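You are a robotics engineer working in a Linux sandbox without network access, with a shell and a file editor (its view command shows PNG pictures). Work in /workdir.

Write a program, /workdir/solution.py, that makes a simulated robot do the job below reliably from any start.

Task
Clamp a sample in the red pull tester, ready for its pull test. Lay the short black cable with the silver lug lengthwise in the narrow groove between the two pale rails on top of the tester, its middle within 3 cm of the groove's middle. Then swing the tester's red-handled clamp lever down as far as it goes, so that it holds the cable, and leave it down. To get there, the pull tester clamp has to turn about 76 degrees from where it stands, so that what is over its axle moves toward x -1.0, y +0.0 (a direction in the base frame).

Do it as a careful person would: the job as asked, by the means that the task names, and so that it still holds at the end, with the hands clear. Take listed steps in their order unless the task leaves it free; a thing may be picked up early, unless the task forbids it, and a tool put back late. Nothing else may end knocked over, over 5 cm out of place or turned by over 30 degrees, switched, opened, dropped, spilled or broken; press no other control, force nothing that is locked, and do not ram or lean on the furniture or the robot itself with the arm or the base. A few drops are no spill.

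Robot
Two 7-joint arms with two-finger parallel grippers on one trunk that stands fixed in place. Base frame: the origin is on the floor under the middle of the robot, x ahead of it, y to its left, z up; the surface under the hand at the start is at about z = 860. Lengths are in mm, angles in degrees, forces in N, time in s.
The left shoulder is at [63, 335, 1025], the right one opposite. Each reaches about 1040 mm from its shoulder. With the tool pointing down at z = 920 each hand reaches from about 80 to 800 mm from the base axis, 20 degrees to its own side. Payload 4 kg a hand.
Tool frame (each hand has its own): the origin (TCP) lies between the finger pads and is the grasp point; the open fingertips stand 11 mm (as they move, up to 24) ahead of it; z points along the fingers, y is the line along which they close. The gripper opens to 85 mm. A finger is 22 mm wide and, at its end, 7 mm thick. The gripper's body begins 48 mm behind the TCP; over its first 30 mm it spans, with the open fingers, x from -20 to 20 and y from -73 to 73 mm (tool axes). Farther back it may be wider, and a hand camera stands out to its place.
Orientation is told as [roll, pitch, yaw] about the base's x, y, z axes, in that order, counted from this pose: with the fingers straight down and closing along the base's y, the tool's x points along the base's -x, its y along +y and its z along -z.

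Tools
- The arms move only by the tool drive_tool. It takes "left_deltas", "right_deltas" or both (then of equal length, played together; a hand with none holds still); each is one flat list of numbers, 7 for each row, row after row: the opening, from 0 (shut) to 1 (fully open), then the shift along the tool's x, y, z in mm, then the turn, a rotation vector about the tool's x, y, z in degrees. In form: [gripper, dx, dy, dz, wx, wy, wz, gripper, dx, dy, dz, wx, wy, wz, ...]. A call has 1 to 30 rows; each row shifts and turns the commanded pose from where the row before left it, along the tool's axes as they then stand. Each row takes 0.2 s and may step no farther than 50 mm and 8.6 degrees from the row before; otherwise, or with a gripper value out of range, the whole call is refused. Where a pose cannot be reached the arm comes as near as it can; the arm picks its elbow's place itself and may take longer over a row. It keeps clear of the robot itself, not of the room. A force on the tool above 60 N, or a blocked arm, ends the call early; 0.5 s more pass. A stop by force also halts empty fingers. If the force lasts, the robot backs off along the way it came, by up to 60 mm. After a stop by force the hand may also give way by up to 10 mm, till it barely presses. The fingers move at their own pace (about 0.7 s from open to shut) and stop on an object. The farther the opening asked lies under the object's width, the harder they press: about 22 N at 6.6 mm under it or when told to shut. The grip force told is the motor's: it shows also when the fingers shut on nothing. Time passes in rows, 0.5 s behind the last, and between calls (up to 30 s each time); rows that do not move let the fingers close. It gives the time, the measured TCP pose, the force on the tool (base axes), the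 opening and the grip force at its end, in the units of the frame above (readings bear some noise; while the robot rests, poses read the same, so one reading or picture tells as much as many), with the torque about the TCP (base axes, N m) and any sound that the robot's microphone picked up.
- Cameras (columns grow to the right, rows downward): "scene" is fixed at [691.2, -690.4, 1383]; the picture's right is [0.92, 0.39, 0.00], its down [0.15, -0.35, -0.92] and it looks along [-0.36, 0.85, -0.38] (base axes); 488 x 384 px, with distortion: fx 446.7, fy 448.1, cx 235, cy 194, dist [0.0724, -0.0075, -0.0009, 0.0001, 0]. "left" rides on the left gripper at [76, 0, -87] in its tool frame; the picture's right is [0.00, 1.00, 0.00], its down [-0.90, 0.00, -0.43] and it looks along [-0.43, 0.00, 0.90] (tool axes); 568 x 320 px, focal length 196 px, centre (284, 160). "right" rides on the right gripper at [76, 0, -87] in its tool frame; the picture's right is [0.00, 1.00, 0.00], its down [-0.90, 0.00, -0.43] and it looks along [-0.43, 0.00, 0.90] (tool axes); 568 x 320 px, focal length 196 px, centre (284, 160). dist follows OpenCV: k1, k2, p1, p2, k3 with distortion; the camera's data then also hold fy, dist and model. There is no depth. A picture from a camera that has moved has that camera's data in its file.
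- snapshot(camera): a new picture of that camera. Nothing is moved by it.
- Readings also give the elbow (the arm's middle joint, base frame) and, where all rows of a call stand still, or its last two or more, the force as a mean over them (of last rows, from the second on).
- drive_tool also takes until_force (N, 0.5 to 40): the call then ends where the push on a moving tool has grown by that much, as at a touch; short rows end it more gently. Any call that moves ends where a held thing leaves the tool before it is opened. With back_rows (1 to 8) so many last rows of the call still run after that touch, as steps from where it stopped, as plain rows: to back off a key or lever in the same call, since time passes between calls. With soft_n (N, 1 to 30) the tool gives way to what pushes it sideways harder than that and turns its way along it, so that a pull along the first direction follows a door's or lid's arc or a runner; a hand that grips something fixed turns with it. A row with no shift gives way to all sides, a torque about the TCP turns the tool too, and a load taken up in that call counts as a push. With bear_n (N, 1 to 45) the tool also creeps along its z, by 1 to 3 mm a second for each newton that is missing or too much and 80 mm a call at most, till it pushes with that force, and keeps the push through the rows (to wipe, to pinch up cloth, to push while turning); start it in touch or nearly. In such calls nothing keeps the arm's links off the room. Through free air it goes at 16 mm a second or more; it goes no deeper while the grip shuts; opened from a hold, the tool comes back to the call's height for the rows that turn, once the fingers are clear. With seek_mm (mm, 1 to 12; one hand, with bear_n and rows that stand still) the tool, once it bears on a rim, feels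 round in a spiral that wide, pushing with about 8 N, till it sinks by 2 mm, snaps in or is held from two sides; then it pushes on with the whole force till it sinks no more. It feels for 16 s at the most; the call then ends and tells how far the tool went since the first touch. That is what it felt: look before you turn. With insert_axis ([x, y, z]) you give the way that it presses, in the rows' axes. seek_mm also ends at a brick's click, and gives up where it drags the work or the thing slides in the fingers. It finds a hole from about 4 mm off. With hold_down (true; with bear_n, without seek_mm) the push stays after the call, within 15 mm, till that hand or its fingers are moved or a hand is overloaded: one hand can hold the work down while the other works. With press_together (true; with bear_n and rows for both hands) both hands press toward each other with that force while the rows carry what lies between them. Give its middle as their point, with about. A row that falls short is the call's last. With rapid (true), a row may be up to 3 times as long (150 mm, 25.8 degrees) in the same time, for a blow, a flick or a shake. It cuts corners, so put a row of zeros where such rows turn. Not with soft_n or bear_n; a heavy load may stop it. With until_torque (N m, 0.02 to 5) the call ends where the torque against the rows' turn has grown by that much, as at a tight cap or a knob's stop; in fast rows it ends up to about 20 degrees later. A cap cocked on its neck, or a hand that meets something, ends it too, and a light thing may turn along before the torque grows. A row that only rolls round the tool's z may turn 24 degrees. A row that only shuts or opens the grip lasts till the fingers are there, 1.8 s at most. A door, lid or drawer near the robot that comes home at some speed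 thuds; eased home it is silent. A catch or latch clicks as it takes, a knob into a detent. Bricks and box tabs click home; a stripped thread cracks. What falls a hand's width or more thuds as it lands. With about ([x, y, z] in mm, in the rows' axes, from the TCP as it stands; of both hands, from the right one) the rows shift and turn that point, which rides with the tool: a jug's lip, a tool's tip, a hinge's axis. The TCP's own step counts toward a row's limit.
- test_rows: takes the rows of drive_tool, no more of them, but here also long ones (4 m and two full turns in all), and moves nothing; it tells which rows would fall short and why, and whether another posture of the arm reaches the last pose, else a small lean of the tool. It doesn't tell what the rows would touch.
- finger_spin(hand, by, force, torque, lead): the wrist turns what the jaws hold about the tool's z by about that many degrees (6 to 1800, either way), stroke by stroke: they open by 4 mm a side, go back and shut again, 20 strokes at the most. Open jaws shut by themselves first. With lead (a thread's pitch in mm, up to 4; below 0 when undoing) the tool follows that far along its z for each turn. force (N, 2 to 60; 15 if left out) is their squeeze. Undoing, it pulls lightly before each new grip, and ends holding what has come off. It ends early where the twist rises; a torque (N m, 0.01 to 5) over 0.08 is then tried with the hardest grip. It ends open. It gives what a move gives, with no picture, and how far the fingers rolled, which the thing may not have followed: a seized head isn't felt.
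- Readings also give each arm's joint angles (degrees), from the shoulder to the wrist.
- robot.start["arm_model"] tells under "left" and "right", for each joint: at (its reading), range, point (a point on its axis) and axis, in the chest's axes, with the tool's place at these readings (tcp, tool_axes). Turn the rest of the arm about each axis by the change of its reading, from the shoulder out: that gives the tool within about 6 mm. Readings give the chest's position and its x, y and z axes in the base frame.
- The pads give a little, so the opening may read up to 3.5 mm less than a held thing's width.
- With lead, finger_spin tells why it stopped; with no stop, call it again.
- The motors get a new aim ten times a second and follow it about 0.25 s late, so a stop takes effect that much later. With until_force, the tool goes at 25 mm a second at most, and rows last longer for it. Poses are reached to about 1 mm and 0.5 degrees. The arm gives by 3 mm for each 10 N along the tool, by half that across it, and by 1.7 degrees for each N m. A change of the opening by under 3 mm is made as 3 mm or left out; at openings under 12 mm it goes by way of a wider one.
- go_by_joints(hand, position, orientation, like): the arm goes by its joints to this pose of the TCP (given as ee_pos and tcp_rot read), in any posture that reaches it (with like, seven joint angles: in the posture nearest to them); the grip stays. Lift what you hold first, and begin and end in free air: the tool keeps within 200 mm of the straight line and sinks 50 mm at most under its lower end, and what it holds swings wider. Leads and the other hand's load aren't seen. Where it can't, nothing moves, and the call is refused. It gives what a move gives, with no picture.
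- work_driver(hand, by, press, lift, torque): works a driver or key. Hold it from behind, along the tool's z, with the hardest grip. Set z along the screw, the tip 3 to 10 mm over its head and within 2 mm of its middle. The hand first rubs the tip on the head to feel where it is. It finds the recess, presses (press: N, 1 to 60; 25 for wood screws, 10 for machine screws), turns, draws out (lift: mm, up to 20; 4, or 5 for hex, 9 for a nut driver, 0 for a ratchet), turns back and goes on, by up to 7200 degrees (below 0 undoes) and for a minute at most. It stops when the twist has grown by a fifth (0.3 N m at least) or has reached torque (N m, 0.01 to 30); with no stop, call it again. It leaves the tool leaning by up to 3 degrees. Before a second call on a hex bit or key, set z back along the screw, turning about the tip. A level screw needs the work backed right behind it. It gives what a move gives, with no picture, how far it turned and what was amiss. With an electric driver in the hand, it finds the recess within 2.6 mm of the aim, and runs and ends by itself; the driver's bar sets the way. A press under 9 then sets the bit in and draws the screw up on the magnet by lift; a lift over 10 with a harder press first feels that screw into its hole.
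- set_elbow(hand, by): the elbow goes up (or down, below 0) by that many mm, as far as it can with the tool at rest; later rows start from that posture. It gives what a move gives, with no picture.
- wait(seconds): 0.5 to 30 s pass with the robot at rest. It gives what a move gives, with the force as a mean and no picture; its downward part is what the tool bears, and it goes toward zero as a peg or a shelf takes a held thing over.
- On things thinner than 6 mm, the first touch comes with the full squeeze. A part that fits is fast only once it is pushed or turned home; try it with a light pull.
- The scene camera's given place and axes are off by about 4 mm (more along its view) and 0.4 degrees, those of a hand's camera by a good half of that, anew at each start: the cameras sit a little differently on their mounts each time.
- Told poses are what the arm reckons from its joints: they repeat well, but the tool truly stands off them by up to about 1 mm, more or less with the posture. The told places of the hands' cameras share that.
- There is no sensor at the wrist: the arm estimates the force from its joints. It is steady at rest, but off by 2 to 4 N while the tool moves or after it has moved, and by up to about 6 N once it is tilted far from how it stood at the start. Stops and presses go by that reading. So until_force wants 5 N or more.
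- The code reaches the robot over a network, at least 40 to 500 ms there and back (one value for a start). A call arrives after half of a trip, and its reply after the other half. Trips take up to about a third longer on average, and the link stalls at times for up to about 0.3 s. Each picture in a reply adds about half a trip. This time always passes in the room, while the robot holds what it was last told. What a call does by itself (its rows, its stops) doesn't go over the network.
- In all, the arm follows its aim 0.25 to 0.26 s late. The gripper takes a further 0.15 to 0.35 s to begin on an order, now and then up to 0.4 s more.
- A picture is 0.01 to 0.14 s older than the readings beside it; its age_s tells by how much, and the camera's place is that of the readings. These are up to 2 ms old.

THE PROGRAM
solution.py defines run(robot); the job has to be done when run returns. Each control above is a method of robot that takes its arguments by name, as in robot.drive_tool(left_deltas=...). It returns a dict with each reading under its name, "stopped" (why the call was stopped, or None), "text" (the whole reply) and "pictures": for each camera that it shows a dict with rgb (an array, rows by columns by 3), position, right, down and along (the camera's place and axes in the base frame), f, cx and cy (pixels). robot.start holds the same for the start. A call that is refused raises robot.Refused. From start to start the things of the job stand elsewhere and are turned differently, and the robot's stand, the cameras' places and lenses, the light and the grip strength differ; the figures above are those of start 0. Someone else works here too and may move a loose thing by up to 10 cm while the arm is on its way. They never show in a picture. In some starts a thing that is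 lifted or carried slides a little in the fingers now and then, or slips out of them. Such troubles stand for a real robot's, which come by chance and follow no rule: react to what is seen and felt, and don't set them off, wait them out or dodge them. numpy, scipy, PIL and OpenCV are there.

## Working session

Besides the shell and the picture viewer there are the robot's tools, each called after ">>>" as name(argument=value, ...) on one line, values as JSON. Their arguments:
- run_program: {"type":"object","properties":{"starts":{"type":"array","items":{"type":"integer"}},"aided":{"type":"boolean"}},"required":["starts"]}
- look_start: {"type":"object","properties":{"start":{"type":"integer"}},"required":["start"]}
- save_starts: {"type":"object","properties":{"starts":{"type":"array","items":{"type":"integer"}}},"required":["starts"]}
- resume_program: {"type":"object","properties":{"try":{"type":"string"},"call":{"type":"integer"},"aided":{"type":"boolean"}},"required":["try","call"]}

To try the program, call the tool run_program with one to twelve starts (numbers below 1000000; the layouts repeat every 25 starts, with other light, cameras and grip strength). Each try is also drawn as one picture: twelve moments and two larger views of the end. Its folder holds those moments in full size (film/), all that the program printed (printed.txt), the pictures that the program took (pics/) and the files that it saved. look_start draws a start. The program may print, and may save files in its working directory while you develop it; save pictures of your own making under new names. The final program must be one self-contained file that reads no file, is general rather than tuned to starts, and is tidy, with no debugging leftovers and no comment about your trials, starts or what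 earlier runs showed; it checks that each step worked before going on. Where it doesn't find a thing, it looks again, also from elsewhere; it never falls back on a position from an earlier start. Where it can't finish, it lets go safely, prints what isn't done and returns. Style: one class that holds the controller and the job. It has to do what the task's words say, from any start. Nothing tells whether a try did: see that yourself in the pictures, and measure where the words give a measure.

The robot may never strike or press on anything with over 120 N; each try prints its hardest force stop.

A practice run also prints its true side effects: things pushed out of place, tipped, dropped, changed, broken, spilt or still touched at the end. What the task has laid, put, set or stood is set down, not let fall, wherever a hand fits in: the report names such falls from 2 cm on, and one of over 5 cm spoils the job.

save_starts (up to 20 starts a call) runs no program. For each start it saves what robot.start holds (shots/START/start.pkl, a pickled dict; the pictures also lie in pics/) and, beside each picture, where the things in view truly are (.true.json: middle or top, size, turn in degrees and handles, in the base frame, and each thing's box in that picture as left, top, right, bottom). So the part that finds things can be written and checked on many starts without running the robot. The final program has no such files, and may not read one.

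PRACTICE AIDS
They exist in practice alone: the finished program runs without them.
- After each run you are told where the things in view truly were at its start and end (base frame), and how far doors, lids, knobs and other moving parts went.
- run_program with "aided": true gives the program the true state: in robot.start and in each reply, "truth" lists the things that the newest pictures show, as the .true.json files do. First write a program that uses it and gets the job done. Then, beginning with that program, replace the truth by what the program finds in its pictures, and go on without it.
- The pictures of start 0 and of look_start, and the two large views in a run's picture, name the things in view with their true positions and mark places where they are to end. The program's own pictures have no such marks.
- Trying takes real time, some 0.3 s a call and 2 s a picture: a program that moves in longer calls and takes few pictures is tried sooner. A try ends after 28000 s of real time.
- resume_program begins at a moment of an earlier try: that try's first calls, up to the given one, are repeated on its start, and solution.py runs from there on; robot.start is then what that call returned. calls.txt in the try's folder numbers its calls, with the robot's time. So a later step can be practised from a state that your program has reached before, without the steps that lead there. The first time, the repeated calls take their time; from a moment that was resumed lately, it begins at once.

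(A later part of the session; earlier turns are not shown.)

```bash
cd /workdir; cut -c1-220 $(ls -d runs/*start0 | tail -1)/log.txt
```

```text
 > locate_tester t 0.0
   < set_opening None [341.2, -158.5, 1198.1] F[1.4, 2.1, 0.4] w0.0
   snap 1 call 3 [341.2, -158.5, 1198.1] [0.0, 0.0, 0.0] J7 148.8 TRUE [399.0, -90.0, 865.0] 90.0 0 80.0
   < calibrate_camera None -1.85
   < spot_tester True [598. -16. 940.] 5.00
   snap 2 call 5 [493.5, -25.3, 1065.1] [19.9, 0.0, -84.9] J7 50.1 TRUE [399.0, -90.0, 865.0] 90.0 0 80.0
   < align_to_rails True [599.2 -13.  940. ] -0.06
   < find_rails True [599.2 -13.  940. ] -0.06
   snap 3 call 7 [574.6, -33.1, 1024.8] [20.0, 0.0, -90.0] J7 52.1 TRUE [399.0, -90.0, 865.0] 90.0 0 80.0
   < align_to_rails True [600.1 -13.  940. ] -0.15
 < locate_tester True 
 > find_cable t 10.2
   < spot_cables ({ends:[ 402.1 -178.6 864.5 400.9 -59.9 864.5], metal:0.16, lug:0.37, depth:0.65, warmth:0.45, whole:True, score:0.77}, {ends:[ 403.2 -170.5 864.5 402.8 -52.6 864.5], metal:0.18, lug:0.34, depth:0.68, wa
   > measure_cable t 10.2
     snap 4 call 9 [371.1, -105.3, 964.4] [0.0, 0.1, -89.6] J7 55.1 TRUE [399.0, -90.0, 865.0] 90.0 0 80.0
     < trace_rod {ends:[ 400.5 -177.1 864.2 401.1 -57.1 864.5], metal:0.14, lug:0.30, depth:0.87, warmth:0.36, whole:True} 
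     snap 5 call 11 [432.0, -105.0, 964.8] [-0.1, 0.1, -89.6] J7 61.1 TRUE [399.0, -90.0, 865.0] 90.0 0 80.0
     < trace_rod {ends:[ 401. -176.1 864.7 401.8 -57.1 864.4], metal:0.03, lug:0.15, depth:0.98, warmth:0.32, whole:True} 
     < triangulate [ 400.7 -178.  862.7 401.5 -57.4 862.2] 
   < measure_cable [ 400.7 -178.  862.7 401.5 -57.4 862.2] 
 < find_cable [ 400.7 -178.  862.7 401.5 -57.4 862.2] 
 < is_seated False [-199. -165.5 -77.3 -198.5 -44.9 -77.8]
 < plan_grasp {cost:0.00, pose:([ 401.2 -103.1 882.1], []), lean:0, middle:10, rod_end:45.50} 
 > grasp_cable t 16.6
   < settle None [401.7, -103.0, 914.2] F[-0.5, 2.6, 0.1] w20.8
   snap 6 call 13 [401.7, -103.0, 914.2] [-0.1, -0.1, -90.2] J7 57.8 TRUE [399.0, -90.0, 865.0] 90.0 0 80.0
   < trace_rod {ends:[ 400.6 -179.5 862.7 401.8 -57.5 862.2], metal:0.09, lug:0.24, depth:0.95, warmth:0.33, whole:True} 
   < touch True [401.2, -103.1, 884.2] F[-1.1, 1.6, 1.7] w20.8
   < set_opening None [401.2, -103.1, 884.4] F[-1.5, 0.7, 0.5] w9.2
 < grasp_cable True 
 > lay_cable t 24.8
   snap 7 call 20 [593.0, -23.9, 997.8] [20.1, 0.0, -90.4] J7 51.6 TRUE [600.0, -10.0, 980.0] 90.0 20 80.0
   < rod_ahead 46.00 
   < settle None [593.0, -24.1, 982.9] F[-0.1, 1.9, -1.2] w9.2
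   < touch True [592.6, -24.3, 970.5] F[-1.5, 0.4, 3.2] w9.2
   < set_opening None [593.8, -24.4, 972.2] F[2.5, 0.4, -1.3] w17.2
 < lay_cable True 
 > measure_cable t 38.4
   snap 8 call 27 [537.6, -22.6, 1028.2] [20.1, -0.3, -90.2] J7 46.9 TRUE [604.0, -11.0, 945.0] 91.0 0 80.0
   < trace_rod {ends:[604.6 -99. 947.2 603.4 20. 946.3], metal:0.20, lug:0.58, depth:0.55, warmth:0.51, whole:True} 
   snap 9 call 29 [593.9, -23.0, 1048.1] [20.0, -0.3, -90.2] J7 52.9 TRUE [604.0, -11.0, 945.0] 91.0 0 80.0
   < trace_rod {ends:[607.8 -97. 946.1 607.7 22. 946. ], metal:0.06, lug:0.35, depth:0.71, warmth:0.66, whole:True} 
   < triangulate [ 609.4 -104.5 939.2 610.4  18.8 934.6] 
 < measure_cable [ 609.4 -104.5 939.2 610.4  18.8 934.6] 
 < is_seated False [ 9.5 -91.5 -0.8 10.2 31.9 -5.4]
 < plan_grasp {cost:25.35, pose:([606.2 -27.6 955.8], []), lean:-11, middle:-10, rod_end:74.50} 
 > grasp_cable t 42.0
   < settle None [599.4, -26.5, 986.8] F[-0.5, 0.9, 0.3] w20.8
   snap 10 call 33 [599.4, -26.5, 986.8] [-10.9, 2.0, 89.4] J7 -107.5 TRUE [604.0, -11.0, 945.0] 91.0 0 80.0
   < trace_rod {ends:[608.5 -91.1 938.5 608.4 38.9 933.5], metal:0.08, lug:0.29, depth:0.82, warmth:0.51, whole:True} 
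 < grasp_cable False 
 snap 11 call 34 [599.4, -26.5, 986.8] [-10.9, 2.0, 89.4] J7 -107.5 TRUE [604.0, -11.0, 945.0] 91.0 0 80.0
 > find_cable t 51.9
   < spot_cables ({ends:[607.5 -92.1 944.5 606.1 28.1 944.5], metal:0.10, lug:0.32, depth:0.84, warmth:0.63, whole:True, score:1.00}, {ends:[608.1 -91.8 944.5 605.2 27.4 944.5], metal:0.17, lug:0.37, depth:0.90, warmth:0
   > measure_cable t 51.9
     snap 12 call 36 [544.1, -17.5, 1028.2] [20.2, -0.2, -89.6] J7 47.3 TRUE [604.0, -11.0, 945.0] 91.0 0 80.0
     < trace_rod {ends:[ 606.2 -100.6 943.7 606.4  20.4 944.6], metal:0.10, lug:0.45, depth:0.57, warmth:0.53, whole:True} 
     snap 13 call 38 [600.4, -17.4, 1048.2] [20.1, -0.2, -89.6] J7 53.9 TRUE [604.0, -11.0, 945.0] 91.0 0 80.0
     < trace_rod {ends:[608.1 -98.6 944.6 607.8 21.4 944.8], metal:0.03, lug:0.32, depth:0.65, warmth:0.57, whole:True} 
     < triangulate [ 609.4 -105.2 938.  608.7  20.  940.5] 
   < measure_cable [ 609.4 -105.2 938.  608.7  20.  940.5] 
 < find_cable [ 609.4 -105.2 938.  608.7  20.  940.5] 
 < is_seated False [ 9.5 -92.1 -2.  8.5 33.  0.5]
 < plan_grasp {cost:16.00, pose:([605.2 -28.5 958.9], []), lean:-11, middle:-10, rod_end:74.50} 
 > grasp_cable t 62.3
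   < settle None [598.8, -29.2, 991.0] F[-0.2, 2.0, -2.1] w20.8
   snap 14 call 41 [598.8, -29.2, 991.0] [-11.2, -1.4, 90.3] J7 -104.4 TRUE [604.0, -11.0, 945.0] 91.0 0 80.0
   < trace_rod {ends:[608.3 -91.7 938. 608.2 32.3 940.7], metal:0.05, lug:0.27, depth:0.75, warmth:0.64, whole:True} 
 < grasp_cable False 
 snap 15 call 42 [598.8, -29.2, 991.0] [-11.2, -1.4, 90.3] J7 -104.4 TRUE [604.0, -11.0, 945.0] 91.0 0 80.0
 > find_cable t 71.1
   < spot_cables ({ends:[607.5 -93.1 944.5 606.4 28.6 944.5], metal:0.13, lug:0.36, depth:0.86, warmth:0.57, whole:True, score:0.97}, {ends:[608.1 -93.1 944.5 605.  29.2 944.5], metal:0.16, lug:0.38, depth:0.90, warmth:0
   > measure_cable t 71.1
     snap 16 call 44 [544.2, -18.6, 1028.9] [20.1, -0.1, -89.4] J7 48.3 TRUE [604.0, -11.0, 945.0] 91.0 0 80.0
     < trace_rod {ends:[606.3 -99.6 943.8 605.9 20.4 944.2], metal:0.12, lug:0.47, depth:0.53, warmth:0.48, whole:True} 
     snap 17 call 46 [600.4, -17.2, 1048.9] [20.0, -0.2, -89.4] J7 53.9 TRUE [604.0, -11.0, 945.0] 91.0 0 80.0
     < trace_rod {ends:[608.3 -98.6 944.6 607.9 21.4 944.8], metal:0.05, lug:0.34, depth:0.71, warmth:0.59, whole:True} 
     < triangulate [ 609.8 -105.  937.5 609.4  19.5 937.9] 
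   < measure_cable [ 609.8 -105.  937.5 609.4  19.5 937.9] 
 < find_cable [ 609.8 -105.  937.5 609.4  19.5 937.9] 
 < is_seated False [ 9.9 -92.  -2.5  9.1 32.6 -2.1]
 < plan_grasp {cost:16.41, pose:([605.7 -28.3 957.2], []), lean:-11, middle:-10, rod_end:74.50} 
 > grasp_cable t 81.3
   < settle None [599.6, -28.8, 988.8] F[-2.6, 2.0, -1.3] w20.8
   snap 18 call 48 [599.6, -28.8, 988.8] [-11.0, -0.4, 90.3] J7 -105.0 TRUE [604.0, -11.0, 945.0] 91.0 0 80.0
   < trace_rod {ends:[608.5 -91.5 937.4 607.8 35.5 937.7], metal:0.08, lug:0.29, depth:0.76, warmth:0.41, whole:True} 
 < grasp_cable False 
 snap 19 call 49 [599.6, -28.8, 988.8] [-11.0, -0.4, 90.3] J7 -105.0 TRUE [604.0, -11.0, 945.0] 91.0 0 80.0
 > find_cable t 88.9
   < spot_cables ({ends:[608.1 -93. 944.5 605.1 27.8 944.5], metal:0.17, lug:0.38, depth:0.91, warmth:0.42, whole:True, score:0.99}, {ends:[607.6 -93. 944.5 606.  28.2 944.5], metal:0.14, lug:0.36, depth:0.87, warmth:0.5
   > measure_cable t 88.9
     snap 20 call 51 [543.8, -19.3, 1029.4] [20.0, -0.4, -88.7] J7 48.6 TRUE [604.0, -11.0, 945.0] 91.0 0 80.0
     < trace_rod {ends:[ 606.5 -101.6 943.4 606.2  19.5 945. ], metal:0.12, lug:0.48, depth:0.56, warmth:0.53, whole:True} 
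     snap 21 call 53 [599.8, -17.2, 1048.8] [20.0, -0.4, -88.7] J7 54.2 TRUE [604.0, -11.0, 945.0] 91.0 0 80.0
     < trace_rod {ends:[608.2 -96.5 944.5 608.  21.5 945. ], metal:0.06, lug:0.33, depth:0.67, warmth:0.62, whole:True} 
     < triangulate [ 609.5 -104.4 937.8 609.  19.5 940.1] 
   < measure_cable [ 609.5 -104.4 937.8 609.  19.5 940.1] 
 < find_cable [ 609.5 -104.4 937.8 609.  19.5 940.1] 
 < is_seated False [ 9.6 -91.4 -2.2  8.8 32.5  0.1]
 < plan_grasp {cost:16.00, pose:([605.5 -28.4 958.7], []), lean:-11, middle:-10, rod_end:74.50} 
 > grasp_cable t 99.4
   < settle None [598.9, -29.4, 989.9] F[-0.1, 0.2, 1.0] w20.8
   snap 22 call 55 [598.9, -29.4, 989.9] [-10.9, -1.2, 90.3] J7 -104.7 TRUE [604.0, -11.0, 945.0] 91.0 0 80.0
   < trace_rod {ends:[608.4 -91.9 937.8 607.9 33.1 940.2], metal:0.05, lug:0.26, depth:0.77, warmth:0.65, whole:True} 
 < grasp_cable False 
 snap 23 call 56 [598.9, -29.4, 989.9] [-10.9, -1.2, 90.3] J7 -104.7 TRUE [604.0, -11.0, 945.0] 91.0 0 80.0
 > find_cable t 106.9
   < spot_cables ({ends:[608.6 -92.9 944.5 604.8 29. 944.5], metal:0.17, lug:0.35, depth:0.91, warmth:0.49, whole:True, score:0.97}, {ends:[608.5 -92.9 944.5 604.8 29. 944.5], metal:0.17, lug:0.35, depth:0.90, warmth:0.4
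   > measure_cable t 106.9
     snap 24 call 58 [543.7, -18.5, 1029.0] [20.1, -0.5, -88.1] J7 49.1 TRUE [604.0, -11.0, 945.0] 91.0 0 80.0
     < trace_rod {ends:[ 606.4 -101.5 943.1 605.9  19.6 945. ], metal:0.12, lug:0.49, depth:0.55, warmth:0.50, whole:True} 
     snap 25 call 60 [599.6, -16.2, 1049.6] [20.1, -0.5, -88.1] J7 54.7 TRUE [604.0, -11.0, 945.0] 91.0 0 80.0
     < trace_rod {ends:[608.2 -98.4 944.4 607.8 21.6 945.1], metal:0.07, lug:0.35, depth:0.75, warmth:0.59, whole:True} 
     < triangulate [ 609.8 -105.8 937.1 609.1  19.4 939.3] 
   < measure_cable [ 609.8 -105.8 937.1 609.1  19.4 939.3] 
 < find_cable [ 609.8 -105.8 937.1 609.1  19.4 939.3] 
 < is_seated False [ 9.9 -92.8 -2.9  8.9 32.4 -0.7]
 < plan_grasp {cost:16.00, pose:([605.6 -29.1 957.9], []), lean:-11, middle:-10, rod_end:74.50} 
 > grasp_cable t 116.9
   < settle None [598.9, -29.7, 989.5] F[-0.8, 2.5, 0.8] w21.2
   snap 26 call 62 [598.9, -29.7, 989.5] [-11.0, -1.2, 90.7] J7 -103.7 TRUE [604.0, -11.0, 945.0] 91.0 0 80.0
   < trace_rod {ends:[608.8 -91.3 937.2 608.3 33.6 939.5], metal:0.04, lug:0.26, depth:0.79, warmth:0.49, whole:True} 
 < grasp_cable False 
 snap 27 call 63 [598.9, -29.7, 989.5] [-11.0, -1.2, 90.7] J7 -103.7 TRUE [604.0, -11.0, 945.0] 91.0 0 80.0
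 > find_cable t 124.4
   < spot_cables ({ends:[608.4 -92.9 944.5 606.3 28.5 944.5], metal:0.12, lug:0.34, depth:0.88, warmth:0.60, whole:True, score:0.98}, {ends:[607.7 -92.5 944.5 607.3 28.9 944.5], metal:0.05, lug:0.27, depth:0.82, warmth:0
   > measure_cable t 124.4
     snap 28 call 65 [544.1, -18.2, 1028.6] [20.1, -0.1, -88.7] J7 48.5 TRUE [604.0, -11.0, 945.0] 91.0 0 80.0
     < trace_rod {ends:[ 606.5 -100.4 943.4 605.7  20.6 944.1], metal:0.15, lug:0.51, depth:0.49, warmth:0.46, whole:True} 
     snap 29 call 67 [600.4, -16.8, 1048.7] [20.1, -0.1, -88.8] J7 55.0 TRUE [604.0, -11.0, 945.0] 91.0 0 80.0
     < trace_rod {ends:[608.7 -98.4 944.5 607.4 20.6 944.7], metal:0.11, lug:0.40, depth:0.64, warmth:0.62, whole:True} 
     < triangulate [ 610.5 -106.2 936.3 608.7  19.5 938.9] 
   < measure_cable [ 610.5 -106.2 936.3 608.7  19.5 938.9] 
 < find_cable [ 610.5 -106.2 936.3 608.7  19.5 938.9] 
 < is_seated False [ 10.6 -93.1 -3.7  8.5 32.5 -1.1]
 < plan_grasp {cost:14.93, pose:([607.3 -29.3 957.6], []), lean:-6, middle:-10, rod_end:74.50} 
 > grasp_cable t 134.6
   < settle None [603.8, -30.0, 989.0] F[-1.1, 2.6, 0.8] w21.2
   snap 30 call 70 [603.8, -30.0, 989.0] [-6.2, -1.3, 90.5] J7 -103.3 TRUE [604.0, -11.0, 945.0] 91.0 0 80.0
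   < trace_rod {ends:[608.2 -91.7 936.4 607.2 34.3 939.1], metal:0.07, lug:0.26, depth:0.88, warmth:0.48, whole:True} 
 < grasp_cable False 
 snap 31 call 71 [603.8, -30.0, 989.0] [-6.2, -1.3, 90.5] J7 -103.3 TRUE [604.0, -11.0, 945.0] 91.0 0 80.0
 > find_cable t 143.3
   < spot_cables ({ends:[608.4 -91.9 944.5 606.3 28.2 944.5], metal:0.10, lug:0.27, depth:0.84, warmth:0.61, whole:True, score:1.00}, {ends:[607.5 -91.5 944.5 606.8 28.7 944.5], metal:0.07, lug:0.25, depth:0.87, warmth:0
   > measure_cable t 143.3
     snap 32 call 73 [544.8, -17.7, 1028.6] [19.8, -0.4, -89.4] J7 47.8 TRUE [604.0, -11.0, 945.0] 91.0 0 80.0
     < trace_rod {ends:[ 606.4 -100.4 943.3 606.2  19.6 944.4], metal:0.12, lug:0.48, depth:0.52, warmth:0.47, whole:True} 
     snap 33 call 75 [601.3, -16.7, 1049.2] [19.8, -0.3, -89.4] J7 54.3 TRUE [604.0, -11.0, 945.0] 91.0 0 80.0
     < trace_rod {ends:[608.4 -97.4 944.5 607.8 21.6 944.8], metal:0.05, lug:0.33, depth:0.71, warmth:0.61, whole:True} 
     < triangulate [ 609.8 -104.9 937.1 608.8  19.5 939.6] 
   < measure_cable [ 609.8 -104.9 937.1 608.8  19.5 939.6] 
 < find_cable [ 609.8 -104.9 937.1 608.8  19.5 939.6] 
 < is_seated False [ 9.9 -91.9 -2.9  8.6 32.6 -0.4]
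 < plan_grasp {cost:16.00, pose:([605.4 -28.6 958.1], []), lean:-11, middle:-10, rod_end:74.50} 
 > grasp_cable t 153.6
   < settle None [599.2, -29.0, 989.3] F[-1.5, 2.4, -0.4] w21.2
   snap 34 call 77 [599.2, -29.0, 989.3] [-11.1, -1.1, 90.5] J7 -104.2 TRUE [604.0, -11.0, 945.0] 91.0 0 80.0
   < trace_rod {ends:[608.6 -92.4 937.2 607.7 33.6 939.7], metal:0.06, lug:0.29, depth:0.80, warmth:0.53, whole:True} 
 < grasp_cable False 
 snap 35 call 78 [599.2, -29.0, 989.3] [-11.1, -1.1, 90.5] J7 -104.2 TRUE [604.0, -11.0, 945.0] 91.0 0 80.0
 > find_cable t 161.1
   < spot_cables ({ends:[607.8 -92. 944.5 606.  28.3 944.5], metal:0.13, lug:0.35, depth:0.85, warmth:0.48, whole:True, score:0.99}, {ends:[607.4 -92.5 944.5 606.9 28.8 944.5], metal:0.06, lug:0.29, depth:0.79, warmth:0.
   > measure_cable t 161.1
     snap 36 call 80 [544.6, -17.5, 1028.1] [20.1, -0.2, -89.4] J7 48.2 TRUE [604.0, -11.0, 945.0] 91.0 0 80.0
     < trace_rod {ends:[ 606.2 -100.5 943.5 606.3  19.5 944.6], metal:0.11, lug:0.46, depth:0.54, warmth:0.52, whole:True} 
     snap 37 call 82 [600.5, -16.8, 1048.5] [20.1, -0.2, -89.4] J7 53.8 TRUE [604.0, -11.0, 945.0] 91.0 0 80.0
     < trace_rod {ends:[608.2 -98.5 944.6 607.6 21.5 944.8], metal:0.05, lug:0.33, depth:0.60, warmth:0.60, whole:True} 
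     < triangulate [ 609.7 -105.6 937.2 608.5  19.6 940.7] 
   < measure_cable [ 609.7 -105.6 937.2 608.5  19.6 940.7] 
 < find_cable [ 609.7 -105.6 937.2 608.5  19.6 940.7] 
 < is_seated False [ 9.8 -92.6 -2.8  8.2 32.7  0.7]
 < plan_grasp {cost:12.73, pose:([606.9 -29. 959.1], []), lean:-6, middle:-10, rod_end:74.50} 
 > grasp_cable t 171.4
   < settle None [603.4, -29.9, 990.6] F[-0.4, 1.6, 1.1] w21.2
   snap 38 call 84 [603.4, -29.9, 990.6] [-5.9, -1.6, 90.4] J7 -103.7 TRUE [604.0, -11.0, 945.0] 91.0 0 80.0
   < trace_rod {ends:[607.7 -92.1 937.4 607.7 31.9 941. ], metal:0.05, lug:0.24, depth:0.86, warmth:0.60, whole:True} 
 < grasp_cable False 
 snap 39 call 85 [603.4, -29.9, 990.6] [-5.9, -1.6, 90.4] J7 -103.7 TRUE [604.0, -11.0, 945.0] 91.0 0 80.0
 > find_cable t 178.9
   < spot_cables ({ends:[607.9 -92. 944.5 606.3 28.3 944.5], metal:0.11, lug:0.28, depth:0.87, warmth:0.61, whole:True, score:0.99}, {ends:[607.3 -92.5 944.5 607.2 27.8 944.5], metal:0.06, lug:0.25, depth:0.83, warmth:0.
   > measure_cable t 178.9
     snap 40 call 87 [544.4, -17.0, 1028.5] [19.8, -0.3, -89.5] J7 48.0 TRUE [604.0, -11.0, 945.0] 91.0 0 80.0
     < trace_rod {ends:[ 606.1 -100.6 943.4 606.3  20.4 944.4], metal:0.11, lug:0.48, depth:0.55, warmth:0.50, whole:True} 
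     snap 41 call 89 [601.3, -16.9, 1049.1] [20.0, -0.2, -89.5] J7 53.7 TRUE [604.0, -11.0, 945.0] 91.0 0 80.0
     < trace_rod {ends:[608.1 -98.5 944.5 607.8 21.5 944.8], metal:0.05, lug:0.33, depth:0.67, warmth:0.58, whole:True} 
     < triangulate [ 609.6 -105.8 936.9 608.8  20.  940. ] 
   < measure_cable [ 609.6 -105.8 936.9 608.8  20.  940. ] 
 < find_cable [ 609.6 -105.8 936.9 608.8  20.  940. ] 
 < is_seated False [ 9.8 -92.8 -3.1  8.6 33.  0. ]
 < plan_grasp {cost:15.22, pose:([607.1 -28.9 958.5], []), lean:-6, middle:-10, rod_end:74.50} 
 > grasp_cable t 188.9
   < settle None [603.6, -29.1, 990.2] F[-2.0, 1.8, 0.7] w20.8
   snap 42 call 91 [603.6, -29.1, 990.2] [-5.8, -1.6, 90.3] J7 -104.0 TRUE [604.0, -11.0, 945.0] 91.0 0 80.0
   < trace_rod {ends:[608.2 -92.3 937.1 607.2 33.6 940.2], metal:0.07, lug:0.26, depth:0.83, warmth:0.45, whole:True} 
 < grasp_cable False 
 snap 43 call 92 [603.6, -29.1, 990.2] [-5.8, -1.6, 90.3] J7 -104.0 TRUE [604.0, -11.0, 945.0] 91.0 0 80.0
 > find_cable t 196.5
   < spot_cables ({ends:[608.3 -91.9 944.5 606.1 28.1 944.5], metal:0.11, lug:0.29, depth:0.85, warmth:0.59, whole:True, score:1.00}, {ends:[607.7 -92.5 944.5 606.8 28.7 944.5], metal:0.08, lug:0.27, depth:0.84, warmth:0
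   > measure_cable t 196.5
     snap 44 call 94 [544.6, -16.9, 1027.9] [20.1, -0.4, -89.2] J7 48.2 TRUE [604.0, -11.0, 945.0] 91.0 0 80.0
     < trace_rod {ends:[ 606.6 -100.4 943.4 606.5  20.6 944.6], metal:0.11, lug:0.45, depth:0.56, warmth:0.55, whole:True} 
     snap 45 call 96 [600.9, -15.8, 1048.6] [20.1, -0.4, -89.2] J7 53.8 TRUE [604.0, -11.0, 945.0] 91.0 0 80.0
     < trace_rod {ends:[607.9 -98.4 944.4 607.6 21.6 944.8], metal:0.06, lug:0.35, depth:0.69, warmth:0.57, whole:True} 
     < triangulate [ 609. -103.7 939.1 608.2  20.4 941.6] 
   < measure_cable [ 609. -103.7 939.1 608.2  20.4 941.6] 
 < find_cable [ 609. -103.7 939.1 608.2  20.4 941.6] 
 < is_seated False [ 9.1 -90.7 -0.9  8.  33.4  1.6]
 END False False
```

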